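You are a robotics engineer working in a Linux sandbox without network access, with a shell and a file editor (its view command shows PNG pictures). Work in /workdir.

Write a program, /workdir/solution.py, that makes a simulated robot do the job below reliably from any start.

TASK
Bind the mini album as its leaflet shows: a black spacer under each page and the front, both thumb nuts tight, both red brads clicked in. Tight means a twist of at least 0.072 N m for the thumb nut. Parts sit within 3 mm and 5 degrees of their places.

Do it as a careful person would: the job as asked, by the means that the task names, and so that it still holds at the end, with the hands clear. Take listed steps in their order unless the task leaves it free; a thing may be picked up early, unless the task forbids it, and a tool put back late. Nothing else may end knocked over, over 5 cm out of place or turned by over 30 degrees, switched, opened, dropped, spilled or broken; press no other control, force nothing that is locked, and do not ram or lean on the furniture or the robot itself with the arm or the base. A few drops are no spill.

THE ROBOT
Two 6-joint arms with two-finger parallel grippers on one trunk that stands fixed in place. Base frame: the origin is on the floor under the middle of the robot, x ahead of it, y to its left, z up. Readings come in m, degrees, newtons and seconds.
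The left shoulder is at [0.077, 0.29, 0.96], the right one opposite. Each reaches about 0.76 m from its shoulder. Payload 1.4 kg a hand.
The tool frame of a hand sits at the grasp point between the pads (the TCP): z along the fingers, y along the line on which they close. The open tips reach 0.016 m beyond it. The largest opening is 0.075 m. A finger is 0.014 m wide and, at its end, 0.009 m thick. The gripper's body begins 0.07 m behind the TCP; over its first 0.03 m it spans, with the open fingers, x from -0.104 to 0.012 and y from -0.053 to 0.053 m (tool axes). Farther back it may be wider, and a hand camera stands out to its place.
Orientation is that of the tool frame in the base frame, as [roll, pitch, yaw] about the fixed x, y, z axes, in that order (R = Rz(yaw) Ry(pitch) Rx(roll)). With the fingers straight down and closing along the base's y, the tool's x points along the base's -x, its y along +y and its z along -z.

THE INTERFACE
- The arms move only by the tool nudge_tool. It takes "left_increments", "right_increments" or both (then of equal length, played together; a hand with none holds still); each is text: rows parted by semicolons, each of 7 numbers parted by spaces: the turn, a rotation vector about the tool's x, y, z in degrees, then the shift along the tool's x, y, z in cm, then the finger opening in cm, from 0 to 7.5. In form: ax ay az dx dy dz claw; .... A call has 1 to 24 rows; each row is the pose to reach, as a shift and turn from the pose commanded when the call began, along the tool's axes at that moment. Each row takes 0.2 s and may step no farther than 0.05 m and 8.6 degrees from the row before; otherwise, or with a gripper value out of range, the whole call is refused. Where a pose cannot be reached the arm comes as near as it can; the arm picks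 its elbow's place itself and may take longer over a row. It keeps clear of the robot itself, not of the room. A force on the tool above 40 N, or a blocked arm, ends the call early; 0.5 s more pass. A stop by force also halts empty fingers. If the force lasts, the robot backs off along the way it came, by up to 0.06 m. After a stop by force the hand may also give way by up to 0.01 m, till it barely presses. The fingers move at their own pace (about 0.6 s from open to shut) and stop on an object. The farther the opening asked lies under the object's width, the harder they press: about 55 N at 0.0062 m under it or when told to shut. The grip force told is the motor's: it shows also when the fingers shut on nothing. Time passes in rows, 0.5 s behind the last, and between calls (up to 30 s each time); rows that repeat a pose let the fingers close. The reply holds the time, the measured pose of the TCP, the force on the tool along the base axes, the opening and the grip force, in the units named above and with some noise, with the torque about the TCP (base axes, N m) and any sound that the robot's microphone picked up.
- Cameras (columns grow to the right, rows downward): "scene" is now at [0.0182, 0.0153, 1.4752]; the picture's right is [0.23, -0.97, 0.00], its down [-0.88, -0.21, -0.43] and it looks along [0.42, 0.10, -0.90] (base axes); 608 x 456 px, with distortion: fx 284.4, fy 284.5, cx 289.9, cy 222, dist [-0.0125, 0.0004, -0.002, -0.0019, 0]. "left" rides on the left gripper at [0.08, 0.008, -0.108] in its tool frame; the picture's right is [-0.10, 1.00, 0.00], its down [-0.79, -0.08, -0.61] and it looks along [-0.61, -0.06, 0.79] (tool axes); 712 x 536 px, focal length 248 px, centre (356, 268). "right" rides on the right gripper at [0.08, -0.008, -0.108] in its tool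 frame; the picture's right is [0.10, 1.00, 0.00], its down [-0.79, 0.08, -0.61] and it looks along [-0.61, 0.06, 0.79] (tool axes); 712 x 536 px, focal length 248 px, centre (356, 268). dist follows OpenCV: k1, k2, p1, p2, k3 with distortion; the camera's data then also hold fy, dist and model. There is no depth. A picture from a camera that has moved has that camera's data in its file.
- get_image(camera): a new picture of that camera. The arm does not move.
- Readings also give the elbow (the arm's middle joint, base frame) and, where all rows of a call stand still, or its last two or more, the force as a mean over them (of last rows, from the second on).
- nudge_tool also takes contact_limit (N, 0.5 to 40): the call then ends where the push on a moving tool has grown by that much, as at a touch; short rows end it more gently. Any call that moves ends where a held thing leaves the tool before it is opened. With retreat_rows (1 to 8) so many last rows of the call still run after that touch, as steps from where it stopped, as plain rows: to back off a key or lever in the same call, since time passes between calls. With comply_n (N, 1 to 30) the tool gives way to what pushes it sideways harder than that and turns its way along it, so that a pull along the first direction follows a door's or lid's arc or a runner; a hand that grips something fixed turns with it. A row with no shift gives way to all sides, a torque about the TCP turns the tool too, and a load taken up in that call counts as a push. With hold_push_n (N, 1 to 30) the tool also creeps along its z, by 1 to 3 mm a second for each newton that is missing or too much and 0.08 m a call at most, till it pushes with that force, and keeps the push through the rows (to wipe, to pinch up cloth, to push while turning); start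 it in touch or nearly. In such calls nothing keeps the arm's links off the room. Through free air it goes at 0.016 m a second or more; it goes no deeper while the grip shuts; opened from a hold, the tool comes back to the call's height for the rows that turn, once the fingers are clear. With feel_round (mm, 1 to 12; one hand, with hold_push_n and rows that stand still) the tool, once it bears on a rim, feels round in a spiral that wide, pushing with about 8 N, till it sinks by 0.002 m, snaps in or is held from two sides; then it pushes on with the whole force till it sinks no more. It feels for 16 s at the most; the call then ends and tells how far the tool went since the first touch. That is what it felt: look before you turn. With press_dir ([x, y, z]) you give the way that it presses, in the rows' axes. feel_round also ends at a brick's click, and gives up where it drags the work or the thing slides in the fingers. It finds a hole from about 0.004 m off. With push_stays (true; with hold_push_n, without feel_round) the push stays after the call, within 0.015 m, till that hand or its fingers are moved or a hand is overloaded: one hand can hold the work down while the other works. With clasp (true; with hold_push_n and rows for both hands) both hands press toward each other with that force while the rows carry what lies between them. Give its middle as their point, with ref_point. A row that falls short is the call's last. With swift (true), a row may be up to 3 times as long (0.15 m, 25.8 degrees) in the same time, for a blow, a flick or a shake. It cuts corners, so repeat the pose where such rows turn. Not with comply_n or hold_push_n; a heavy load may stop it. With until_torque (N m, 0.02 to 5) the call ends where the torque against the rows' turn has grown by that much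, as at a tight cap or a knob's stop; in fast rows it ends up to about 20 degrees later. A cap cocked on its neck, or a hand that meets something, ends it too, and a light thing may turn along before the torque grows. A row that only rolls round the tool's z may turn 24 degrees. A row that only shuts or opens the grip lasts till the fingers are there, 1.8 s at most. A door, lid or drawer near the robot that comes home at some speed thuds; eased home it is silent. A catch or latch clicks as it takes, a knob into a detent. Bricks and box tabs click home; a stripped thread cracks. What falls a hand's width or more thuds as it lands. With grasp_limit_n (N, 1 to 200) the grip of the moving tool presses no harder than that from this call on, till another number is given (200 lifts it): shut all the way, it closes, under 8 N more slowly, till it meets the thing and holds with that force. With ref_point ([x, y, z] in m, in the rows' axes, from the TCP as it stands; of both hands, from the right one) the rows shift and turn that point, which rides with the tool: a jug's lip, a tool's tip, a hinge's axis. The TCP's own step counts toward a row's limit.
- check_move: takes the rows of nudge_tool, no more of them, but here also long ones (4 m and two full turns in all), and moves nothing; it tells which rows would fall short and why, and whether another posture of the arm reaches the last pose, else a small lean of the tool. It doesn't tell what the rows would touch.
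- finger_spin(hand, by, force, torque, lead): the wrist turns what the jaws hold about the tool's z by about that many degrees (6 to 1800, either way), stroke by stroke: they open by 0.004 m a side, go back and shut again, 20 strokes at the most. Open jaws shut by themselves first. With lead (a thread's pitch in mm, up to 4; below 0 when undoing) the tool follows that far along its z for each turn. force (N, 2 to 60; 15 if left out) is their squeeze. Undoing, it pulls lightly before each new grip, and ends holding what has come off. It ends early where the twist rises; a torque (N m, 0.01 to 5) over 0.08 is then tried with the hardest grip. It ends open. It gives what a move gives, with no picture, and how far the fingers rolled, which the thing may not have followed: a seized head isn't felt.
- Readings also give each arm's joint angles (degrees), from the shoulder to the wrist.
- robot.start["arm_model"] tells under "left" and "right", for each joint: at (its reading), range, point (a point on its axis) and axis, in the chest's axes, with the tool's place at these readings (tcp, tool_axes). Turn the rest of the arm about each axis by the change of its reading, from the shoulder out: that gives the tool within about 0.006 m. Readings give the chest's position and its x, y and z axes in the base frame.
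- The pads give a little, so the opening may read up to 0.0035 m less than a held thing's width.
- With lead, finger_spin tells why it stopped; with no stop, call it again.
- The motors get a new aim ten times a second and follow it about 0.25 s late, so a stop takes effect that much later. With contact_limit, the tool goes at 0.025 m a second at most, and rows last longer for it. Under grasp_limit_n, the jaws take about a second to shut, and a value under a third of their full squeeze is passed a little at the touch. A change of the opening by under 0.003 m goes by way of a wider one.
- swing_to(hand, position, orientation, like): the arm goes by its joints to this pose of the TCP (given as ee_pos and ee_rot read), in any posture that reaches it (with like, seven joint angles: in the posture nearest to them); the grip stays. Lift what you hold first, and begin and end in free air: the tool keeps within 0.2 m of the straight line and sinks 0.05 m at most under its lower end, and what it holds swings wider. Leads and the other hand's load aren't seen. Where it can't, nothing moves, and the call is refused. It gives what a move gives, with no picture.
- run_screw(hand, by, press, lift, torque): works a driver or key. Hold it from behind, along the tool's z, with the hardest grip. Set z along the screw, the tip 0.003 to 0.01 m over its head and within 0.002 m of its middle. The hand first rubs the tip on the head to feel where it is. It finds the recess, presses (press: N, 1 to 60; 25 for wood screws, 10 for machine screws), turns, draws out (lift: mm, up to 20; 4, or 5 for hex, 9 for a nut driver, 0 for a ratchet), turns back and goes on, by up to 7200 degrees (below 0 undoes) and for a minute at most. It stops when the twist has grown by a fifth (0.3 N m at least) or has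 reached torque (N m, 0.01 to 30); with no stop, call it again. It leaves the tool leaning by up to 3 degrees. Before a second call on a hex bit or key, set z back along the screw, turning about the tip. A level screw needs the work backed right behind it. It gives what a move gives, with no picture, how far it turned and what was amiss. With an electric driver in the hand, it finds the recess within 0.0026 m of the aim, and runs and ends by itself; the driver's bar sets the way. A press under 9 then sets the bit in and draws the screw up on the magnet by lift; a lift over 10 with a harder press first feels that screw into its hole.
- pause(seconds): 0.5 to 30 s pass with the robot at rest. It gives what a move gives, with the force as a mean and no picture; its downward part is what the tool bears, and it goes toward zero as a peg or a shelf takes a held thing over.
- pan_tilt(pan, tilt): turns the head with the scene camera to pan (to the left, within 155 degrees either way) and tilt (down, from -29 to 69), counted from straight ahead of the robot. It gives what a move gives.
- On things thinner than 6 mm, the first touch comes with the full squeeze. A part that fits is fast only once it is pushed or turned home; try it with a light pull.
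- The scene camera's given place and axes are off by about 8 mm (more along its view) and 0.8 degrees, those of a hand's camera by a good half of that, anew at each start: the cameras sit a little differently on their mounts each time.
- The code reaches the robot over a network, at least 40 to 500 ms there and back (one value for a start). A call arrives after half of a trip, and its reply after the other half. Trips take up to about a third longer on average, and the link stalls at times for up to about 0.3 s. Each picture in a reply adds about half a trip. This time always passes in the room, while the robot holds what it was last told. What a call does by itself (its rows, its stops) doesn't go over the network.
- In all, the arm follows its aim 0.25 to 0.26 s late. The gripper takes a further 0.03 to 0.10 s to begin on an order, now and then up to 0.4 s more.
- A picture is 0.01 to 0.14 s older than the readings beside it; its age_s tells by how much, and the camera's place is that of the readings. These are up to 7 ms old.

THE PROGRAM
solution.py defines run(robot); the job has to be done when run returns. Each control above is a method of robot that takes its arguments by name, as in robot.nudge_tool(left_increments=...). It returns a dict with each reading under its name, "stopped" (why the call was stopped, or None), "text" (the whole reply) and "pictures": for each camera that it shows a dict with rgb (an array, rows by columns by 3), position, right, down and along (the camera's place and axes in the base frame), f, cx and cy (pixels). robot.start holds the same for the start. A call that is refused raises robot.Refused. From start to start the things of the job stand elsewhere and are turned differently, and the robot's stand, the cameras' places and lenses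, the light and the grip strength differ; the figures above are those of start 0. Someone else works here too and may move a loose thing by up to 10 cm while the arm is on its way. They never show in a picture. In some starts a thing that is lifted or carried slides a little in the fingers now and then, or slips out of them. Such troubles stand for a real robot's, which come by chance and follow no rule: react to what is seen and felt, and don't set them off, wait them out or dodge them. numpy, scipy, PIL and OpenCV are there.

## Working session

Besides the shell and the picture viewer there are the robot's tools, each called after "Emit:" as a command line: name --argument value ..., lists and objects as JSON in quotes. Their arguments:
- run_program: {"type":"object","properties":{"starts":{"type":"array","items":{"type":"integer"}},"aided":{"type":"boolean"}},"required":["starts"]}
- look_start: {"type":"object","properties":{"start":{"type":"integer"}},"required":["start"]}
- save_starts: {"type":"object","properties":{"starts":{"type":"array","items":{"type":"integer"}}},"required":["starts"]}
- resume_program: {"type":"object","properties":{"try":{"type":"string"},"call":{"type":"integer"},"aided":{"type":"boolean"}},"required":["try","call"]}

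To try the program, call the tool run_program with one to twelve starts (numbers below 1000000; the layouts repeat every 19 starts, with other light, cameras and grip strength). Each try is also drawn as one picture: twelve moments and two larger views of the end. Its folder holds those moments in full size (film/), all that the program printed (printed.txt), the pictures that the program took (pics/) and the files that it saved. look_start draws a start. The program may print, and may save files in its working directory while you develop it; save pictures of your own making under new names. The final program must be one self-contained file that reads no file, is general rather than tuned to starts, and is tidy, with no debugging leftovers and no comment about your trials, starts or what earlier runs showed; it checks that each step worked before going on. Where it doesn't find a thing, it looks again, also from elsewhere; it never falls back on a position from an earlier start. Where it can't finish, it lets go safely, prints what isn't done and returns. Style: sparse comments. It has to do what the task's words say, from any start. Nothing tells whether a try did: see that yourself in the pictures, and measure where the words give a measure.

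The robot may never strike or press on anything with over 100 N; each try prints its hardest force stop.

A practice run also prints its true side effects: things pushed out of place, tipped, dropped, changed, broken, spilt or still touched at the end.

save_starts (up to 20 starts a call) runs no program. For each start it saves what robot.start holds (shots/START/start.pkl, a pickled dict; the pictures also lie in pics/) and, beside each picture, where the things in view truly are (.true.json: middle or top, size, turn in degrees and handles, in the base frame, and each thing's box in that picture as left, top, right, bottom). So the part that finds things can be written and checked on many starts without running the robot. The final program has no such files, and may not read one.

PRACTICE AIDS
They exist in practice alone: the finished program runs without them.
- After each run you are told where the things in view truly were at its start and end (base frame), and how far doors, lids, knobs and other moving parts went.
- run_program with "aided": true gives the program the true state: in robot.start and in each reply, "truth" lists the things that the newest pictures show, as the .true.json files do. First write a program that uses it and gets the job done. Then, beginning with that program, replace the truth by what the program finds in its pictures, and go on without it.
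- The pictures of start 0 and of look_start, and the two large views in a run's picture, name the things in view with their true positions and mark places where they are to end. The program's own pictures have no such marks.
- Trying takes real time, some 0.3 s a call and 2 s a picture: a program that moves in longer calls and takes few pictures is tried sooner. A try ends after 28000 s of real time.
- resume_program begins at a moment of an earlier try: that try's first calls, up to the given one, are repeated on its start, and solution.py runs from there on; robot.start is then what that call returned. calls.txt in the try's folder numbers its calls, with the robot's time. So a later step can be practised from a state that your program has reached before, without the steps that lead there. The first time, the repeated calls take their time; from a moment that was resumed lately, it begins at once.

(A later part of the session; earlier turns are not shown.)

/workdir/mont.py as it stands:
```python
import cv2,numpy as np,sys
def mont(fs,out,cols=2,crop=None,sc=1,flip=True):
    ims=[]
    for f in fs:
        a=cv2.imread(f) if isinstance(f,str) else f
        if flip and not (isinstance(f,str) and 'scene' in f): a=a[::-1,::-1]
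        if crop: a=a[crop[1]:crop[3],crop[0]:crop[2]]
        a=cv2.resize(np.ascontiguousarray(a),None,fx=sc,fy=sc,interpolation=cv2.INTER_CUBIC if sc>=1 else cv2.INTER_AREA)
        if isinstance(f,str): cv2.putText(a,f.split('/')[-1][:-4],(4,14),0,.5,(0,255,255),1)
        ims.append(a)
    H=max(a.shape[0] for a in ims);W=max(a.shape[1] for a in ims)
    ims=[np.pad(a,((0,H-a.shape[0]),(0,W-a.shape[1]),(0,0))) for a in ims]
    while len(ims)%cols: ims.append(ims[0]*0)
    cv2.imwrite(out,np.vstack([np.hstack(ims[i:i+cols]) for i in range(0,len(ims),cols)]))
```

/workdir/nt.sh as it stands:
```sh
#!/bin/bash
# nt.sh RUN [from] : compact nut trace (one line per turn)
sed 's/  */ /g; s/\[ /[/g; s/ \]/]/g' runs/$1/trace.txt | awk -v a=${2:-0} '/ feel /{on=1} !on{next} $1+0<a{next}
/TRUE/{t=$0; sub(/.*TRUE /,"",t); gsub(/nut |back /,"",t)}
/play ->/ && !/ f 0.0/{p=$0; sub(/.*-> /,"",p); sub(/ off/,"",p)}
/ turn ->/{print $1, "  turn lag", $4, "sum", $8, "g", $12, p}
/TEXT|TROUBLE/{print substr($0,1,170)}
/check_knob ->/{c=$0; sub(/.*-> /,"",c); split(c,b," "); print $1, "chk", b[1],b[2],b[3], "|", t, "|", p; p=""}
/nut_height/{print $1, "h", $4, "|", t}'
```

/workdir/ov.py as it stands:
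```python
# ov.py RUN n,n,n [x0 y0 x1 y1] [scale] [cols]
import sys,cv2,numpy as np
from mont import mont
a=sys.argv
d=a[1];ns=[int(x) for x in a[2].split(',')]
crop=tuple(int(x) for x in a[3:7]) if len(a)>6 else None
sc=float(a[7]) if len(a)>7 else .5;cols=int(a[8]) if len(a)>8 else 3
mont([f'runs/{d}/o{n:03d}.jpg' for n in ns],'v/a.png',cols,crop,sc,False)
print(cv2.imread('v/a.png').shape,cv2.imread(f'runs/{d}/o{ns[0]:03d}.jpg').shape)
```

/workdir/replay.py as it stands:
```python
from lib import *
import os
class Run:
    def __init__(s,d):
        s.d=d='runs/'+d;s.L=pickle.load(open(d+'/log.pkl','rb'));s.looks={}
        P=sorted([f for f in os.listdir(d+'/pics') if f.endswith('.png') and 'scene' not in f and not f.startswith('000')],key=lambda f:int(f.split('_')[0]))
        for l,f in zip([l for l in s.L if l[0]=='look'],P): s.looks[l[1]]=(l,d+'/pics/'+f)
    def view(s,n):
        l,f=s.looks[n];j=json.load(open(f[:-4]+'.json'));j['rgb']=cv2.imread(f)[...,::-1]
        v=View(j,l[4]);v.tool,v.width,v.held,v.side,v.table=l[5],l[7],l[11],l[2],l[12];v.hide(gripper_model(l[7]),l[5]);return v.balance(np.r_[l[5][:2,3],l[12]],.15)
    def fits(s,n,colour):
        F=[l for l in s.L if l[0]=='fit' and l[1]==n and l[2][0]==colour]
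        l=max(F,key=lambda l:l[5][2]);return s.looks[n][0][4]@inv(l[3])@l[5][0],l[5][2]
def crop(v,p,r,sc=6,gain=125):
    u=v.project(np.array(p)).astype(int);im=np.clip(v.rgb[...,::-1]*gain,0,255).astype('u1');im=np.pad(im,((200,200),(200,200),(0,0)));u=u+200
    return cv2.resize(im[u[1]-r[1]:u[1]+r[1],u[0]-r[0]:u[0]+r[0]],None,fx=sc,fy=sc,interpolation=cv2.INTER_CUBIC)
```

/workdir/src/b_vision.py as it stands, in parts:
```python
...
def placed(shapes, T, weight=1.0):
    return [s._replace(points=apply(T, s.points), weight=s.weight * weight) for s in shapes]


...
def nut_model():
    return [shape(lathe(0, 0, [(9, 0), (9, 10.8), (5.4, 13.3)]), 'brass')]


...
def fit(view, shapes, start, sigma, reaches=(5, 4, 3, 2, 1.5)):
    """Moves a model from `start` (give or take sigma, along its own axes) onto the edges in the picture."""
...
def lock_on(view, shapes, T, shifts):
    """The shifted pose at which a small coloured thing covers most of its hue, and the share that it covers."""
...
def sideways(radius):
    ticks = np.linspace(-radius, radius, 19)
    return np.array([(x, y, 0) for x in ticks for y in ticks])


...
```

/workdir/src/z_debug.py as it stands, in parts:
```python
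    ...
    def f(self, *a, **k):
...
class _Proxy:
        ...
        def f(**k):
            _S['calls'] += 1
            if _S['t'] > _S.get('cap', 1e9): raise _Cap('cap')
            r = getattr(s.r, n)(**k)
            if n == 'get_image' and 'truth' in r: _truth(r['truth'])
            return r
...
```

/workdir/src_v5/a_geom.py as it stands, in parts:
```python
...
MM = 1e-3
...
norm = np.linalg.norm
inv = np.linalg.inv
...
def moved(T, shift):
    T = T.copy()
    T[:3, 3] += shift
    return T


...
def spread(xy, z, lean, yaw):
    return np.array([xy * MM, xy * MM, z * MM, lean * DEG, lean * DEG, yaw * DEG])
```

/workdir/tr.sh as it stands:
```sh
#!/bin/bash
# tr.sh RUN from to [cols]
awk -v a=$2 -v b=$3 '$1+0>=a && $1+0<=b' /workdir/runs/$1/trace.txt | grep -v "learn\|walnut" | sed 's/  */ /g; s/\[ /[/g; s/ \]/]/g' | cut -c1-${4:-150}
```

```bash
cd /workdir; for n in 2 4 8 9 10; do echo "=== $n"; ./nt.sh 016_start$n | awk '/chk|TROUBLE|TEXT/{print; next} /sum 2[0-9][0-9][0-9]/{print}' | cut -c1-170; done; for n in 1 5; do echo "=== $n"; grep -h "TRUE\|check" runs/016_start$n/trace.txt | sed 's/  */ /g; s/\[ /[/g; s/ \]/]/g' | awk '/TRUE/{t=$0; next} /check ->/{c=$4" "$5" "$6; next} {print $1,c,"=>",$4,$5,$6,t}' | head -12| cut -c1-170; done
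```

```text
=== 2
116 chk [-0.36 -0.42 4.26 | [40.3 19.1 43.] y-147 t0 | [0.7 -0.7 18.] y-45 t0 | None [-0.52 -1.05 -3.86] [0.2 0.06 0.44] F [-1.1, -1.0, -0.2] M [0.03, 0.0, 0.04] w 16.1 f
232   turn lag 0.27 sum 2058 g 14.9 None [0.52 0.41 -1.67] [0.18 -0.41 0.27] F [-0.8, 1.6, 0.3] M [-0.03, -0.07, 0.0] w 16.8 f 1.3 
241   turn lag 0.53 sum 2075 g 39.8 None [-1.47 -0.67 -0.89] [-0.04 -0.15 0.53] F [-4.9, -4.3, 0.9] M [0.05, 0.05, 0.1] w 16.6 f 1.3 
243   turn lag 0.48 sum 2093 g 39.8 None [-1.6 0.22 -0.32] [-0.07 -0.19 0.48] F [0.8, -0.1, 3.0] M [-0.03, 0.13, 0.07] w 16.6 f 1.3 
246   turn lag 0.20 sum 2110 g 39.4 None [0.86 -1.22 0.12] [-0.05 -0.25 0.2] F [-1.6, -2.4, 3.2] M [-0.03, 0.05, 0.05] w 16.6 f 1.3 
248   turn lag 0.40 sum 2128 g 39.9 None [-1. -1.28 0.05] [-0.1 -0.2 0.4] F [-6.4, -7.3, 0.8] M [0.03, 0.05, 0.06] w 16.6 f 1.3 
250   turn lag 0.50 sum 2145 g 39.6 None [-0.1 0.11 0.43] [0.08 -0.18 0.5] F [9.0, 6.2, 1.9] M [0.12, 0.21, 0.1] w 16.6 f 1.3 
252   turn lag 1.00 sum 2162 g 39.7 None [0.08 -1.46 -0.42] [-0.24 -0.13 1.] F [-2.1, -1.4, 1.6] M [0.19, 0.08, 0.13] w 16.6 f 1.3 
254   turn lag 2.00 sum 2178 g 41.2 None [0.1 -1.32 -0.17] [0.13 -0.01 2.] F [1.7, 2.7, 1.3] M [0.05, 0.03, 0.22] w 17.1 f 1.3 
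=== 4
142 chk [-0.94 -0.26 3.61 | [39.6 19.8 42.] y-117 t0 | [-0.7 -0.7 18.] y-45 t0 | None [-1.68 -0.63 -4.09] [-0.31 0.59 -0.03] F [-5.0, -4.1, 0.2] M [-0.01, -0.07, 0.01] w 
270   turn lag -0.43 sum 2060 g 12.6 None [2.07 -0.67 -1.3] [0.07 0.22 -0.43] F [3.9, 2.0, -0.2] M [-0.09, -0.06, 0.01] w 17.3 f 1.3 
279   turn lag -0.08 sum 2078 g 39.0 None [-0.27 -0.92 -0.62] [0.31 0.05 -0.08] F [-2.7, -1.9, 0.9] M [-0.04, 0.07, 0.05] w 16.7 f 1.3 
282   turn lag -0.30 sum 2096 g 38.3 None [0.47 -0.34 -0.15] [-0.13 -0.08 -0.3] F [-2.0, -1.4, 0.9] M [-0.05, 0.07, 0.04] w 16.7 f 1.3 
284   turn lag 0.20 sum 2114 g 39.3 None [0.24 -0.22 0.19] [0.32 0.03 0.2] F [-1.9, -0.2, 2.5] M [-0.01, 0.17, 0.09] w 16.7 f 1.3 
286   turn lag -0.00 sum 2132 g 39.1 None [0.26 -0.18 -0.79] [-0.01 0.19 0.] F [-5.8, -5.6, 1.1] M [0.09, 0.07, 0.08] w 16.7 f 1.3 
288   turn lag 0.20 sum 2150 g 38.5 None [0.14 -0.13 0.06] [0.01 0.12 0.2] F [-8.9, -5.6, 1.6] M [-0.01, -0.13, 0.12] w 16.7 f 1.3 
291   turn lag 0.50 sum 2167 g 38.1 None [0.36 -0.2 -0.07] [0.06 -0.07 0.5] F [-1.8, -1.6, 0.7] M [0.01, 0.04, 0.13] w 16.8 f 1.3 
293   turn lag 1.70 sum 2183 g 39.3 None [0.38 0.29 0.01] [0.39 -0.18 1.7] F [1.5, 0.0, 1.0] M [0.08, 0.01, 0.33] w 16.8 f 1.3 
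=== 8
135 chk [-0.11 -0.16 5.4 | [40.3 20.5 42.] y-145 t1 | [-0. 0. 18.] y-45 t1 | None [-0.49 -0.84 -2.65] [-0.36 -0.11 0.14] F [-3.3, -3.2, 1.1] M [0.01, -0.07, 0.04] w 16.3 
249   turn lag -0.01 sum 2059 g 9.3 None [1.16 -0.43 -1.85] [0.32 -0.44 -0.01] F [3.2, 1.6, 1.1] M [-0.01, 0.05, 0.05] w 16.8 f 1.3 
258   turn lag 0.45 sum 2077 g 37.5 None [-0.1 -0.54 -0.43] [-0.25 -0.17 0.44] F [-2.5, -1.6, 1.2] M [0.03, -0.01, 0.05] w 16.6 f 1.3 
260   turn lag 0.21 sum 2094 g 37.7 None [-1. 0.49 -0.05] [0.06 -0.43 0.22] F [1.0, 1.8, 2.0] M [0.03, 0.06, 0.06] w 16.6 f 1.3 
262   turn lag 0.40 sum 2112 g 37.3 None [0.35 -0.5 -0.05] [-0.04 -0.3 0.4] F [0.7, 0.8, 1.5] M [0.02, 0.16, 0.04] w 16.6 f 1.3 
264   turn lag 0.39 sum 2130 g 37.5 None [-0.1 -0.64 -0.08] [-0.03 -0.15 0.39] F [-3.3, -2.1, 0.5] M [0.03, -0.04, -0.01] w 16.6 f 1.3 
266   turn lag 0.18 sum 2147 g 38.3 None [-0.1 0.76 -0.05] [0.08 -0.05 0.19] F [3.4, 1.3, 1.6] M [0.0, 0.02, 0.1] w 16.6 f 1.3 
268   turn lag 0.78 sum 2165 g 37.9 None [-0. -0.64 -0.57] [-0.11 -0.08 0.79] F [-1.9, -0.9, 1.9] M [0.03, -0.07, 0.14] w 16.6 f 1.3 
271   turn lag 1.39 sum 2181 g 38.8 None [-0.26 -1.84 -0.24] [-0.05 -0.22 1.39] F [-9.3, -6.6, 0.1] M [0.02, -0.08, 0.2] w 17.0 f 1.3 
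=== 9
131 chk [-1.63 -0.84 2.44 | [-38.9 19.1 43.] y-126 t1 | [0.7 -0.7 18.] y-45 t1 | None [-1. -1.77 -5.87] [-0.77 0.16 0.28] F [-1.2, -2.2, 1.2] M [0.0, 0.02, 0.03] w 16.8 f
248   turn lag -0.18 sum 2059 g 8.9 None [0.32 -0.54 -2.68] [-0.38 -0.16 -0.18] F [2.0, 2.7, 1.6] M [0.0, -0.03, 0.01] w 17.0 f 1.3 
256   turn lag 0.01 sum 2077 g 38.2 None [-1.18 -0.8 -0.58] [-0.47 -0.06 0.] F [-3.7, -4.8, -0.1] M [0.06, 0.01, 0.06] w 16.2 f 1.3 
258   turn lag -0.22 sum 2096 g 39.1 None [-0.26 -0.19 0.05] [-0.08 -0.18 -0.22] F [-2.1, -2.6, 0.7] M [0.02, 0.0, 0.04] w 16.2 f 1.3 
260   turn lag 0.10 sum 2113 g 39.1 None [-0.31 -0.62 0.12] [-0.34 -0.33 0.1] F [-2.7, -2.7, 0.8] M [0.06, 0.02, 0.0] w 16.2 f 1.3 
262   turn lag -0.20 sum 2132 g 38.6 None [-0.26 -0.58 -0.29] [-0.1 -0.28 -0.2] F [1.3, 3.2, 2.3] M [0.07, 0.04, 0.02] w 16.2 f 1.3 
264   turn lag 0.10 sum 2150 g 39.0 None [-0.28 -0.78 -0.38] [-0.19 -0.19 0.1] F [0.5, 0.8, 1.6] M [0.02, 0.06, 0.09] w 16.2 f 1.3 
266   turn lag 1.10 sum 2166 g 39.3 None [0.1 -0.42 -0.25] [-0.15 -0.18 1.1] F [-2.3, -2.1, 2.6] M [0.02, 0.01, 0.25] w 16.7 f 1.3 
=== 10
143 chk [-0.13 -0.46 3.87 | [39.6 19.8 42.] y-108 t0 | [-0.7 -0.7 18.] y-45 t0 | None [-0.44 -1.22 -4.18] [-0.17 0.16 0.21] F [0.0, -0.6, 1.4] M [-0.01, -0.01, 0.02] w 16
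286   turn lag -0.17 sum 2060 g 8.7 None [0.74 0.61 -0.76] [0.04 0.1 -0.17] F [2.4, 2.8, -0.2] M [0.02, -0.05, 0.05] w 16.9 f 1.3 
296   turn lag 0.31 sum 2078 g 39.4 None [-1.93 -0.16 -1.77] [-0.18 0.05 0.31] F [-5.0, -5.8, 0.6] M [0.07, -0.04, 0.1] w 16.3 f 1.3 
299   turn lag 0.07 sum 2096 g 38.9 None [-0.54 0.22 0.35] [-0.02 0.01 0.07] F [2.7, 2.2, 0.0] M [-0.01, 0.02, 0.09] w 16.3 f 1.3 
301   turn lag 0.17 sum 2114 g 39.7 None [0.31 -0.82 -0.41] [-0.6 -0.29 0.17] F [-7.4, -6.0, 0.8] M [-0.01, -0.07, 0.01] w 16.3 f 1.3 
304   turn lag -0.05 sum 2132 g 39.7 None [0.15 -0.24 0.24] [-0.43 -0.14 -0.05] F [-2.4, -1.6, 0.7] M [0.02, 0.01, -0.01] w 16.3 f 1.3 
306   turn lag 0.14 sum 2149 g 39.2 None [-0.22 -0.41 -0.2] [-0.34 -0.19 0.14] F [-7.8, -6.4, 0.6] M [0.01, -0.09, 0.11] w 16.3 f 1.3 
309   turn lag 0.71 sum 2167 g 39.7 None [-0.34 0.04 0.38] [-0.25 -0.19 0.72] F [-2.8, -0.6, 1.0] M [-0.02, -0.02, 0.14] w 16.3 f 1.3 
311   turn lag 1.59 sum 2183 g 41.3 None [-0.4 0.13 -0.06] [0.08 0.03 1.59] F [3.5, 3.2, 2.4] M [-0.03, 0.06, 0.22] w 16.9 f 1.3 
=== 1
140 [0.08 0.38 9.93 => [0.53 0.55 10.69  140 TRUE nut [-36.8 21.2 53.] y-138 t1 | back [-0.7 -0.7 18.] y-45 t0
141 [-1.04 1.39 14.04 => [-1.04 1.38 14.03  141 TRUE nut [-38.2 22.6 56.] y-138 t1 | back [-0.7 -0.7 18.] y-45 t0
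147 [1.09 -3.6 3.26 => [0.59 -3.81 2.4  147 TRUE nut [-36.1 17.7 46.] y-138 t2 | back [-0.7 -0.7 18.] y-45 t0
153 [-0.51 -5.11 2.82 => [-0.29 -5.01 3.21  153 TRUE nut [-37.5 16.3 46.] y-138 t2 | back [-0.7 -0.7 18.] y-45 t0
159 [-0.78 -4.22 2.85 => [-0.62 -4.15 3.13  159 TRUE nut [-38.2 17. 46.] y-138 t1 | back [-0.7 -0.7 18.] y-45 t0
165 [3.04 -5.87 3.34 => [2.17 -6.24 1.84  165 TRUE nut [-33.9 15.6 46.] y-138 t2 | back [-0. 0. 18.] y-45 t0
171 [-2.99 -4.84 2.05 => [-1.86 -4.36 3.99  171 TRUE nut [-39.6 17. 46.] y-138 t2 | back [-0. 0. 18.] y-45 t0
178 [1.03 -5.15 3.92 => [0.69 -5.29 3.34  178 TRUE nut [-36.1 16.3 46.] y-139 t1 | back [-0. 0. 18.] y-45 t0
183 [1.9 -3.62 3.26 => [1.2 -3.91 2.09  183 TRUE nut [-34.6 17.7 46.] y-138 t2 | back [-0. 0. 18.] y-45 t0
189 [-1.01 -6.03 2.33 => [-0.07 -5.62 3.96  189 TRUE nut [-37.5 16.3 46.] y-138 t2 | back [-0. 0. 18.] y-45 t0
=== 5
138 [-0.65 0.59 15.5 => [-0.41 0.66 15.94  138 TRUE nut [-37.5 21.9 58.] y-119 t2 | back [-0. 0. 18.] y-45 t0
140 [-0.3 -0.1 11.48 => [-0.36 -0.11 11.36  140 TRUE nut [-37.5 20.5 54.] y-119 t2 | back [-0. 0. 18.] y-45 t0
146 [2.11 -3.01 3.19 => [1.66 -3.15 2.36  146 TRUE nut [-35.4 18.4 46.] y-119 t1 | back [-0. 0. 18.] y-45 t0
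152 [-1.09 -5.15 2.65 => [-0.79 -5.06 3.17  152 TRUE nut [-38.2 15.6 46.] y-119 t0 | back [-0. 0. 18.] y-45 t0
158 [-0.06 -4. 2.97 => [0.46 -3.84 3.93  158 TRUE nut [-38.2 17. 46.] y-119 t1 | back [-0. 0. 18.] y-45 t0
164 [5.12 -3.65 3.9 => [4.22 -3.91 2.24  164 TRUE nut [-32.5 17. 46.] y-119 t1 | back [-0. 0. 18.] y-45 t0
170 [-3.83 -5.05 2.36 => [-2.88 -4.76 4.09  170 TRUE nut [-40.3 16.3 46.] y-119 t1 | back [-0. 0. 18.] y-45 t0
176 [0.04 -3.15 5.41 => [-0.49 -3.3 4.43  176 TRUE nut [-37.5 17.7 46.] y-119 t1 | back [-0. 0. 18.] y-45 t0
182 [2.66 -3.4 4.38 => [2.05 -3.58 3.29  182 TRUE nut [-34.6 17.7 46.] y-119 t1 | back [-0. 0. 18.] y-45 t0
188 [-1.1 -3.66 3.47 => [-0.06 -3.35 5.37  188 TRUE nut [-37.5 17.7 46.] y-119 t1 | back [-0. 0. 18.] y-45 t0
225 [0.46 -1.18 16.95 => [0.18 -1.27 16.45  225 TRUE nut [-39.6 19.8 55.] y-119 t1 | back [-0. 0. 18.] y-45 t0
227 [-0.51 0.34 13.71 => [-0.54 0.33 13.66  227 TRUE nut [-41. 21.2 51.] y-118 t1 | back [-0. 0. 18.] y-45 t0
```

```bash
cd /workdir && ./tr.sh 016_start0 60 100 170 | grep -v "lock"
```

```text
 61 go -> [336. -53. 860.] x1 off [-0.47 0.6 -1.83] [-0.28 0.01 0.39] F [-5.5, -5.2, -0.4] w 75.0
 61 TRUE back [-0. 0. 18.] y-45 t0
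 61 o013 black 1.0 84 [-1.01 2.3 -5.94 -0.02 -0.03 0.06] 
 61 calibrate -> right J [-0.37 -0.34 -0.07 -1.05 0.63 0.9] sag [-0.53 -0.55 -0.94] base [-18.94 1.94 13.98] tool [0.06 -0.08 -0.67 -0.47 -0.05 0.09]
 61 screw_on ==== nut call 34
 61 plan -> nut cost 27 right grip [-8. -2. 19.] tilt 44
 68 go -> [659. -139. 843.] x1 off [0.84 0.64 1.09] [0.01 -0.15 0.44] F [8.9, 3.7, -1.1] w 36.1
 69 go -> [659. -139. 825.] x1 off [-1.47 -1.45 -0.98] [-0.07 0.13 -0.26] F [0.9, 0.8, 1.1] w 36.1
 69 o014 brass 0.98 44 [2.01 0.51 -0.45 0.01 -0.02 -0.] 
 69 sight_knob -> True [665.2 -141.8 760.6] yaw 0.0 lean 0.0 sd [2.64 0.82 1.56]
 70 go -> [657. -144. 797.] x1 off [0.58 1.27 0.61] [-0.07 0.13 -0.26] F [9.7, 3.1, -0.5] w 36.1
 70 o015 brass 0.81 42 [2.58 1.1 -0.61 -0.02 0.02 -0.] 
 70 sight_knob -> True [665.3 -141.7 761.] yaw 0.0 lean 0.0 sd [1.78 0.59 0.8]
 72 go -> [657. -144. 787.] x1 off [-1.36 -0.42 -1.63] [0.34 0.25 0.05] F [-10.3, -2.7, 2.1] w 36.1
 72 o016 brass 0.57 42 [1.13 0.69 0.73 0.01 -0. -0.] 
 72 sight_knob -> True [664.4 -141.6 762.3] yaw 0.0 lean 0.0 sd [1.49 0.54 0.52]
 73 go -> [657. -144. 781.] x1 off [-0.32 -0.71 0.1] [-0.23 -0.12 0.15] F [-2.0, -1.2, 1.3] w 36.1
 73 o017 brass 0.38 42 [0.3 1.26 -1.64 0.01 0. -0.] 
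 73 sight_knob -> False [664.4 -141.6 762.3] yaw 0.0 lean 0.0 sd [1.49 0.54 0.52]
 74 grip -> w 0.0 f 41.9
 76 grip -> w 36.2 f 0.0
 76 screw_on ==== nut call 45
 76 plan -> nut cost 27 right grip [-7. -2. 19.] tilt 40
 77 go -> [657. -143. 826.] x1 off [0.57 0.51 -2.72] [-0.09 0.42 -0.16] F [-6.4, -1.4, 0.4] w 36.2
 77 o018 brass 0.94 36 [2.24 0.7 -0.04 -0.01 0.01 -0.] 
 77 sight_knob -> True [690.4 -128.8 762.] yaw 0.0 lean 0.0 sd [1.21 0.47 0.63]
 77 screw_on ==== nut call 47
 77 plan -> nut cost 30 right grip [-9. -2. 18.] tilt 50
 80 go -> [681. -131. 825.] x1 off [-0.2 0.6 3.61] [0.1 -0.4 0.27] F [-1.5, -0.5, -0.2] w 36.2
 80 o019 brass 0.78 45 [3.71 -0.28 -0.57 -0.01 0.04 -0.] 
 80 sight_knob -> True [688.1 -131.3 762.6] yaw 0.0 lean 0.0 sd [1.18 0.44 0.62]
 81 go -> [679. -134. 798.] x1 off [-0.6 0.59 -1.37] [-0.04 0.07 -0.05] F [-0.1, 0.5, 0.8] w 36.2
 81 o020 brass 0.51 45 [0.41 0.25 -0.32 0.01 0.01 -0.] 
 81 sight_knob -> True [687.8 -129.9 761.3] yaw 0.0 lean 0.0 sd [1.1 0.43 0.43]
 83 go -> [679. -132. 786.] x1 off [0.2 -0.43 1.] [-0.04 0.07 -0.03] F [-3.1, -0.7, 1.1] w 36.2
 83 o021 brass 0.47 45 [0.01 0.59 1.1 0.01 0.01 0.] 
 83 sight_knob -> False [687.8 -129.9 761.3] yaw 0.0 lean 0.0 sd [1.1 0.43 0.43]
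 83 find nut
 85 go -> [679. -133. 843.] x1 off [0.29 0.35 0.88] [-0. 0.01 0.16] F [12.3, 3.5, -2.1] w 75.2
 87 go -> [585. -158. 921.] x1 off [-0.83 0.17 6.64] [0.4 -0.82 -0.08] F [-12.0, -2.7, -2.2] w 75.2
 90 go -> [585. -158. 921.] x3 off [-1.48 0.38 -2.31] [0.21 0.16 -0.2] F [-8.9, -2.4, -2.4] w 75.2
 90 o022 brass 0.95 21 [1.89 0.79 0.11 0. -0. -0.08] (4 fits)
 90 find -> [693.7 -131.1 760.7] yaw 0.0 lean 0.0
 90 screw_on ==== nut call 59
 90 plan -> nut cost 30 right grip [-9. -2. 18.] tilt 50
 93 go -> [685. -133. 843.] x1 off [-3.97 0.17 -10.25] [-0.24 1.47 0.05] F [-11.3, -3.0, 1.8] w 35.8
 94 go -> [685. -133. 824.] x1 off [1.58 -0.2 1.48] [-0.06 -0.55 -0.01] F [-2.1, 0.3, 0.4] w 35.8
 94 o023 brass 1.0 46 [2.77 0.12 -0.92 0. -0.01 0.] 
 94 sight_knob -> True [692.2 -128.7 760.1] yaw 0.0 lean 0.0 sd [2.75 0.99 1.36]
 96 go -> [683. -131. 796.] x1 off [1.94 0.29 2.47] [0.14 -0.28 0.22] F [10.0, 3.1, -1.2] w 35.8
 96 o024 brass 0.75 44 [2.76 0.61 0.15 -0.03 0.04 -0.] 
 96 sight_knob -> True [692. -129.1 760.1] yaw 0.0 lean 0.0 sd [1.78 0.63 0.64]
 97 go -> [683. -132. 785.] x1 off [-0.24 -0.14 0.86] [0.12 -0.19 -0.28] F [1.2, 0.1, 0.7] w 35.8
 97 o025 brass 0.48 44 [0.04 0.35 -1.46 0.01 0.01 -0.] 
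 97 sight_knob -> False [692. -129.1 760.1] yaw 0.0 lean 0.0 sd [1.78 0.63 0.64]
```

```bash
cd /workdir && python3 ov.py 016_start0 14,15,16,17,20,21,24,25 400 130 680 430 1.5 4; ./tr.sh 016_start1 100 141 170 | grep -v "lock\|brass"
```

```text
(900, 1680, 3) (842, 1024, 3)
 100 play -> None off [0.38 0.49 0.54] [-0.16 0.05 -0.03] F [-1.0, -0.5, 2.9] M [-0.01, 0.03, -0.01] w 16.5 f 1.0 
 103 grip -> w 26.6 f 0.1
 104 go -> [359. -25. 811.] x2 off [0.46 -0.23 0.79] [0.53 -0.31 0.36] F [0.4, 0.6, -1.6] w 26.6
 104 screw_on ==== nut call 68
 104 plan -> nut cost 19 right grip [0. -0. 19.] tilt 0
 106 go -> [360. -25. 829.] x1 off [0.58 -0.31 0.66] [-0.28 -0.01 -0.06] F [0.6, 0.1, -0.1] w 35.7
 110 go -> [360. -25. 829.] x1 off [-2.3 1.39 -1.72] [0.1 0.19 -0.01] F [-1.8, -2.5, -0.5] w 35.7
 112 go -> [360. -25. 801.] x1 off [-0.11 -1.61 0.07] [0.03 0.11 -0.13] F [-2.6, -1.7, 0.8] w 35.7
 112 TRUE nut [-14.8 -3.5 11.] y-135 t0 | back [-0. 0. 18.] y-45 t0
 112 sight_knob -> True [362.3 -23.4 764.2] yaw 0.0 lean 0.0 sd [0.33 0.32 0.1]
 113 go -> [362. -23. 790.] x1 off [-0.82 -2.5 -0.3] [-0.5 0.29 -0.] F [-2.2, -3.8, -0.1] w 35.5
 113 TRUE nut [-14.8 -3.5 11.] y-135 t0 | back [-0. 0. 18.] y-45 t0
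 113 sight_knob -> True [362.2 -23. 764.2] yaw 0.0 lean 0.0 sd [0.33 0.31 0.1]
 116 go -> [362. -23. 783.] x2 off [-1.18 -1.62 3.76] [-0.44 0.41 -0.17] F [-2.5, -3.8, 4.8] w 35.4
 118 TRUE nut [-15.6 -2.8 11.] y-135 t1 | back [-0.7 0.7 18.] y-45 t1
 118 sight_knob -> True [362.2 -22.7 764.2] yaw 0.0 lean 0.0 sd [0.33 0.31 0.1]
 121 go -> [362. -23. 783.] x3 off [-1.47 -1.57 3.78] [-0.42 0.21 -0.07] F [-1.8, -4.6, 7.6] w 35.1
 124 grip -> w 16.4 f 52.0
 125 grip -> w 36.0 f 0.1
 125 screw_on ==== nut call 83
 125 plan -> nut cost 19 right grip [0. -0. 19.] tilt 0
 128 go -> [362. -23. 801.] x3 off [5.51 7.91 0.65] [1.51 -1. 0.12] F [-0.8, -0.5, -0.5] w 36.3
 128 TRUE nut [-14.8 6.4 11.] y-134 t0 | back [-0. 0. 18.] y-45 t0
 128 sight_knob -> True [369.2 -16.4 764.2] yaw 0.0 lean 0.0 sd [0.32 0.3 0.1]
 131 go -> [369. -16. 790.] x2 off [-0.27 0.46 -1.51] [-0.08 0.01 0.23] F [-1.4, -1.1, 0.2] w 36.3
 131 TRUE nut [-14.8 13.4 9.] y-135 t20 | back [-0. 0. 18.] y-45 t0
 131 sight_knob -> True [374.7 -11.6 764.2] yaw 0.0 lean 0.0 sd [0.33 0.31 0.1]
 133 go -> [375. -12. 783.] x2 off [0.37 -0.48 0.45] [0.01 0.02 0.01] F [2.3, 3.9, -0.6] w 36.3
 133 TRUE nut [-14.8 13.4 9.] y-135 t20 | back [-0. 0. 18.] y-45 t0
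 133 sight_knob -> True [373.9 -7.3 764.2] yaw 0.0 lean 0.0 sd [0.34 0.31 0.1]
 135 go -> [374. -7. 783.] x1 off [-0.91 0.37 -0.92] [-0.08 0.13 -0.21] F [2.1, 1.9, -0.2] w 36.3
 137 grip -> w 16.2 f 52.2
 138 go -> [373. -7. 794.] x1 off [0.12 1.02 0.87] [0.21 0.1 0.] F [0.9, 1.3, -1.7] w 16.1
 140 go -> [362. 12. 828.] x1 off [0.73 -0.4 -0.58] [0. -0.16 0.02] F [-0.4, -0.7, -0.7] w 16.1
 140 TRUE nut [-36.8 21.2 53.] y-138 t1 | back [-0.7 -0.7 18.] y-45 t0
 140 check -> [0.08 0.38 9.93 -0.24 0.2 53.02]
 140 check_knob -> [0.53 0.55 10.69 -0.24 0.2 53.02]
 141 go -> [361. 12. 828.] x1 off [-0.3 1.77 2.13] [0.29 -0. 0.18] F [2.3, 1.5, 0.3] w 16.1
 141 TRUE nut [-38.2 22.6 56.] y-138 t1 | back [-0.7 -0.7 18.] y-45 t0
 141 check -> [-1.04 1.39 14.04 0.1 0.07 53.19]
 141 check_knob -> [-1.04 1.38 14.03 0.1 0.07 53.19]
 141 feel sway [2. 2.]
```

View /workdir/v/a.png

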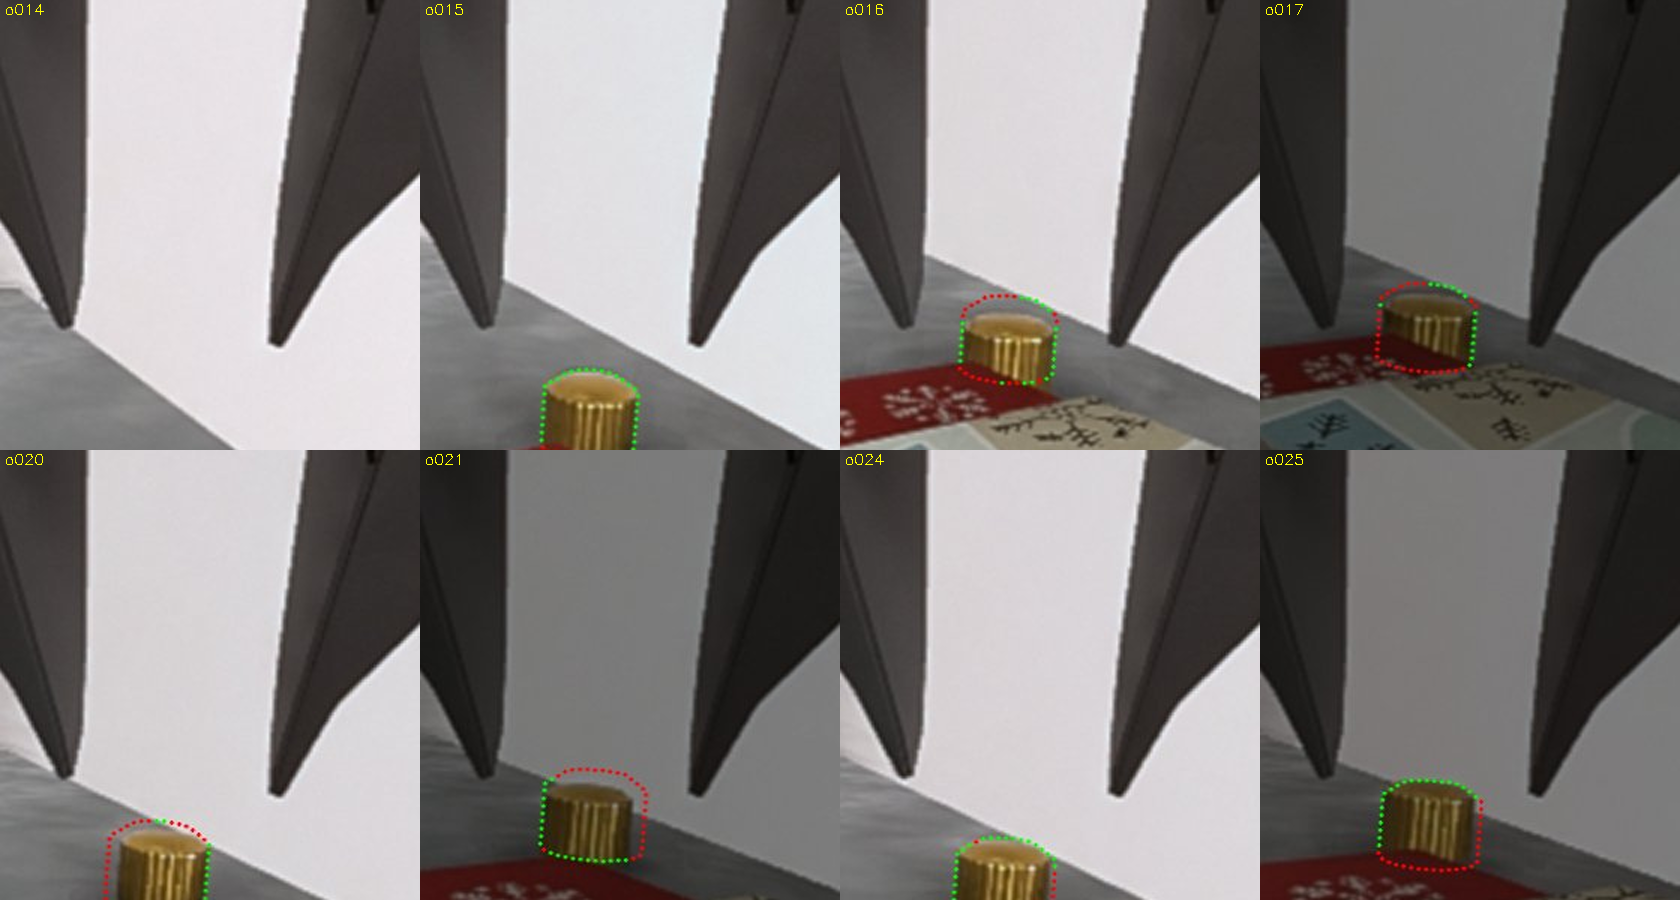

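```bash
cd /workdir && cat > an59.py <<'EOF'
from replay import *
import sys
def sized(view, shapes, T):
    ray = T[:3, 3] + (0, 0, 5 * MM) - view.camera[:3, 3]
    along = ray / norm(ray)
    right = np.cross(view.camera[:3, 1], along); right /= norm(right)
    frame = np.eye(4); frame[:3] = np.c_[right, np.cross(along, right), along, T[:3, 3] + (0, 0, 5 * MM)]
    guess, share = lock_on(view, shapes, T, sideways(6 * MM) @ frame[:3, :3].T)
    model = placed(shapes, inv(frame) @ T)
    fits = [fit(view, model, moved(frame, (guess - T)[:3, 3] + d * MM * along), spread(2, 8, .2, .1), (3, 3, 2, 1.5, 1.5)) for d in (0, -9, 9)]
    return [(f.score, moved(T, (f.T - frame)[:3, 3]), along @ (f.T - frame)[:3, 3]) for f in fits], share
for run in sys.argv[1:]:
    R=Run(run); print(run, 'gains', ' '.join('%.0f'%(R.view(n).raw.mean()/R.view(n).rgb.mean()) for n in sorted(R.looks)[5:22]))
    for n in sorted(R.looks):
        l=R.looks[n][0]
        F=[l for l in R.L if l[0]=='fit' and l[1]==n]
        if len(F)!=1 or F[0][2][0]!='brass' or l[11] is not None: continue
        v=R.view(n); T=F[0][5][0]
        fits,share=sized(v,nut_model(),T)
        b=max(fits,key=lambda f:f[0])
        print('  ',n,'old %.2f'%F[0][5][2],T[:3,3]*1000,'new',b[1][:3,3]*1000,' '.join('%.2f/%.1f'%(f[0],f[2]*1000) for f in fits),'%.2f'%share)
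EOF
python3 an59.py 016_start{0,2,4,8,10,5,9}; for n in 2 4 8 10 5 9; do grep -h -A6 "TRUE nut" runs/016_start$n/trace.txt | grep "TRUE\|check ->" | head -2 | sed 's/  */ /g' | tr '\n' ' '; grep -h "grip -> " -B1 runs/016_start$n/trace.txt | head -1 | sed 's/  */ /g' | cut -c1-70; done
```

```text
016_start0 gains 114 109 115 103 111 122 135 131 228 123 123 120 207 116 115 123 245
   14 old 0.98 [ 665.56 -141.72  760.4 ] new [ 666.73 -141.41  759.71] 0.93/7.1 0.98/1.4 0.95/7.5 0.75
   15 old 0.81 [ 668.49 -140.71  759.98] new [ 670.73 -140.04  759.18] 0.76/4.0 0.79/2.5 0.78/4.7 0.70
   16 old 0.57 [ 667.74 -140.37  761.77] new [ 672.74 -138.77  756.15] 0.59/4.9 0.59/3.0 0.60/6.5 0.53
   17 old 0.38 [ 665.35 -141.02  760.7 ] new [ 670.23 -139.68  756.85] 0.65/-1.0 0.63/-8.4 0.66/5.8 0.42
   18 old 0.94 [ 689.29 -130.03  762.29] new [ 692.65 -128.88  760.44] 0.97/4.0 0.97/3.0 0.94/12.1 0.68
   19 old 0.78 [ 691.01 -130.2   761.45] new [ 699.04 -127.31  756.83] 1.00/9.7 1.00/3.9 1.00/10.1 0.71
   20 old 0.51 [ 682.47 -131.02  762.23] new [ 695.57 -127.96  758.02] 0.93/14.7 0.98/14.0 0.90/15.7 0.61
   21 old 0.47 [ 681.8  -133.27  762.39] new [ 699.1  -126.53  757.36] 0.90/19.1 0.33/-8.7 0.90/19.9 0.59
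   23 old 1.00 [ 692.67 -128.51  759.81] new [ 698.36 -126.55  756.43] 1.00/6.9 1.00/1.6 1.00/7.2 0.74
   24 old 0.75 [ 691.6  -129.41  760.22] new [ 699.13 -126.52  757.6 ] 0.88/8.5 0.88/7.7 0.88/9.2 0.69
   25 old 0.48 [ 688.74 -130.78  758.66] new [ 699.46 -126.79  757.39] 0.80/10.8 0.78/10.3 0.82/11.4 0.61
016_start2 gains 140 123 124 114 133 119 140 129 137 133 129 113 121 120 127 131 119
   14 old 0.97 [619.61 -43.51 753.32] new [618.45 -44.1  754.37] 0.95/-1.7 0.95/-2.1 0.95/-1.1 0.82
   15 old 1.00 [617.8  -44.31 753.7 ] new [617.67 -44.38 753.79] 1.00/-0.2 1.00/-0.6 1.00/0.3 0.80
   16 old 1.00 [618.58 -43.62 753.11] new [616.96 -44.49 754.05] 0.95/3.3 0.96/-2.1 0.91/4.0 0.82
   17 old 0.95 [620.09 -42.61 751.24] new [621.71 -41.63 750.27] 0.98/2.1 0.98/1.8 0.98/2.5 0.86
016_start4 gains 128 125 121 109 146 119 172 186 180 135 138 126 135 135 121 129 128
   14 old 0.95 [ 701.43 -110.24  744.88] new [ 697.88 -111.71  747.29] 0.95/1.2 1.00/-4.5 0.98/1.5 0.82
   15 old 1.00 [ 701.93 -112.14  744.45] new [ 703.67 -111.52  743.86] 1.00/1.9 1.00/1.3 1.00/2.5 0.77
   16 old 0.93 [ 700.52 -111.5   744.07] new [ 702.92 -110.63  743.32] 0.95/2.7 0.92/2.0 0.95/3.4 0.77
   17 old 0.53 [ 707.11 -108.64  743.15] new [ 702.88 -110.46  743.78] 0.53/-5.9 0.53/-7.2 0.56/-4.6 0.70
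016_start8 gains 141 139 133 108 138 122 124 132 123 114 126 134 127 129 132 108 127
   14 old 1.00 [ 668.12 -160.2   748.73] new [ 669.78 -159.78  747.35] 1.00/2.2 1.00/-1.6 0.97/2.9 0.82
   15 old 0.98 [ 665.61 -160.57  749.32] new [ 669.52 -159.44  746.42] 0.95/5.5 1.00/5.0 0.98/6.0 0.78
   16 old 0.98 [ 669.27 -158.99  746.5 ] new [ 670.97 -158.49  745.58] 1.00/2.0 1.00/1.5 0.98/2.5 0.82
   17 old 1.00 [ 668.64 -159.26  746.29] new [ 668.96 -159.18  746.13] 1.00/0.4 1.00/0.1 1.00/0.7 0.80
   18 old 1.00 [ 668.67 -160.47  746.42] new [ 669.03 -160.37  746.13] 1.00/0.5 1.00/0.0 1.00/1.0 0.84
   19 old 1.00 [ 668.94 -160.14  746.58] new [ 669.58 -159.96  746.17] 1.00/0.8 1.00/0.4 1.00/0.7 0.83
   20 old 1.00 [ 669.98 -159.44  746.32] new [ 670.72 -159.21  745.98] 1.00/0.9 1.00/0.2 1.00/1.4 0.81
   21 old 1.00 [ 668.75 -160.45  746.54] new [ 669.88 -160.11  745.98] 1.00/1.3 1.00/0.9 1.00/1.6 0.81
016_start10 gains 148 133 127 116 125 132 125 115 113 137 142 129 127 129 122 127 119
   14 old 1.00 [ 652.88 -131.58  745.04] new [ 652.69 -131.63  745.2 ] 1.00/-0.2 1.00/-0.9 1.00/4.4 0.80
   15 old 0.98 [ 653.01 -131.22  743.83] new [ 651.12 -131.81  745.43] 0.95/2.3 1.00/-2.5 0.95/2.8 0.84
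   16 old 0.93 [ 654.65 -130.62  743.1 ] new [ 655.59 -130.26  742.59] 0.95/1.1 0.93/0.6 0.95/1.5 0.86
   17 old 1.00 [ 654.81 -130.57  743.31] new [ 654.9  -130.53  743.26] 1.00/0.1 1.00/-0.2 1.00/0.7 0.85
016_start5 gains 135 130 139 114 147 121 132 150 145 135 140 133 118 134 124 139 126
   14 old 0.98 [ 677.09 -134.2   741.6 ] new [ 675.65 -134.55  742.65] 0.98/-1.2 1.00/-1.8 0.98/-0.7 0.84
   15 old 0.98 [ 675.72 -134.37  741.14] new [ 674.93 -134.63  741.69] 0.93/3.4 0.98/-1.0 0.93/3.7 0.82
   16 old 1.00 [ 680.43 -132.79  740.05] new [ 679.78 -132.99  740.3 ] 1.00/-0.7 0.98/-1.0 0.98/-0.5 0.85
   17 old 1.00 [ 677.16 -133.75  739.28] new [ 678.67 -133.3   738.68] 1.00/1.7 1.00/1.2 1.00/2.0 0.81
016_start9 gains 163 134 158 132 149 133 139 159 148 139 144 143 147 152 154 147 140
   14 old 1.00 [575.72 -87.03 769.33] new [574.96 -87.38 770.04] 0.97/-1.1 0.97/-1.7 0.97/-0.7 0.81
   15 old 0.98 [573.98 -87.22 769.51] new [573.14 -87.63 770.2 ] 0.95/-0.8 0.98/-1.2 0.98/-0.3 0.81
   16 old 0.98 [574.2  -86.97 769.51] new [573.86 -87.16 769.75] 0.98/-0.5 0.98/-1.0 0.98/1.2 0.81
   17 old 0.93 [574.75 -86.88 769.84] new [572.9  -87.76 770.81] 0.91/-2.2 0.93/-2.3 0.91/-1.8 0.81
   18 old 0.98 [573.78 -87.78 770.33] new [573.79 -87.77 770.33] 1.00/0.0 0.95/-0.6 0.95/0.3 0.79
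   19 old 0.98 [573.36 -87.11 770.32] new [573.08 -87.26 770.53] 0.98/-0.4 0.98/-0.8 0.98/0.1 0.80
   20 old 1.00 [573.68 -87.25 770.22] new [573.64 -87.35 770.25] 0.98/-0.7 0.98/-1.1 1.00/-0.1 0.80
   21 old 0.98 [573.36 -86.94 770.46] new [573.29 -86.96 770.51] 0.98/-0.1 0.98/-0.5 0.98/0.3 0.79
 81 TRUE nut [15.6 -8.5 21. ] y-149 t0 | back [-0. 0. 18.] y-45 t0  81 check -> [-23.88 -26.27 -17.14 -0.41 -0.29 44.13]  72 sight_knob -> True [619.7 -42.9 751.7] yaw 0.0 lean 0.0 sd [1.23 0
 97 TRUE nut [ 16.3 -10.6 21. ] y-118 t0 | back [-0. 0. 18.] y-45 t0  97 check -> [-22.22 -27.72 -17.28 0.02 -0.2 44.88]  86 sight_knob -> True [ 702.6 -110.5 743.9] yaw 0.0 lean 0.0 sd [1.43
 87 TRUE nut [17.7 -6.4 20. ] y-145 t1 | back [-0. 0. 18.] y-45 t0  87 check -> [-22.93 -26.42 -17.55 -0.25 -0.36 45.29]  66 sight_knob -> True [ 668.7 -159.3 746.5] yaw 0.0 lean 0.0 sd [1.39
 99 TRUE nut [14.8 -4.9 21. ] y-109 t0 | back [-0. 0. 18.] y-45 t0  99 check -> [-24.93 -24.68 -17.55 -0.31 -0.08 45.88]  88 sight_knob -> True [ 654.1 -130.8 743.6] yaw 0.0 lean 0.0 sd [1.36
 101 TRUE nut [-16.3 -4.9 19. ] y-126 t1 | back [-0. 0. 18.] y-45 t0  101 check -> [ 23.21 -25.91 -18.3 -0.26 -0. 45.93]  91 go -> [ 671. -136. 759.] x8 off [-0.17 1.27 -0.19] [0.11 0.22 0.37
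 90 TRUE nut [-13.4 -7.8 19. ] y-132 t1 | back [-0. 0. 18.] y-45 t0  90 check -> [ 25.86 -29.32 -16.79 -0.67 -0.13 45.5 ]  68 sight_knob -> True [574.9 -86.8 769.6] yaw 0.0 lean 0.0 sd [1.26 0
```

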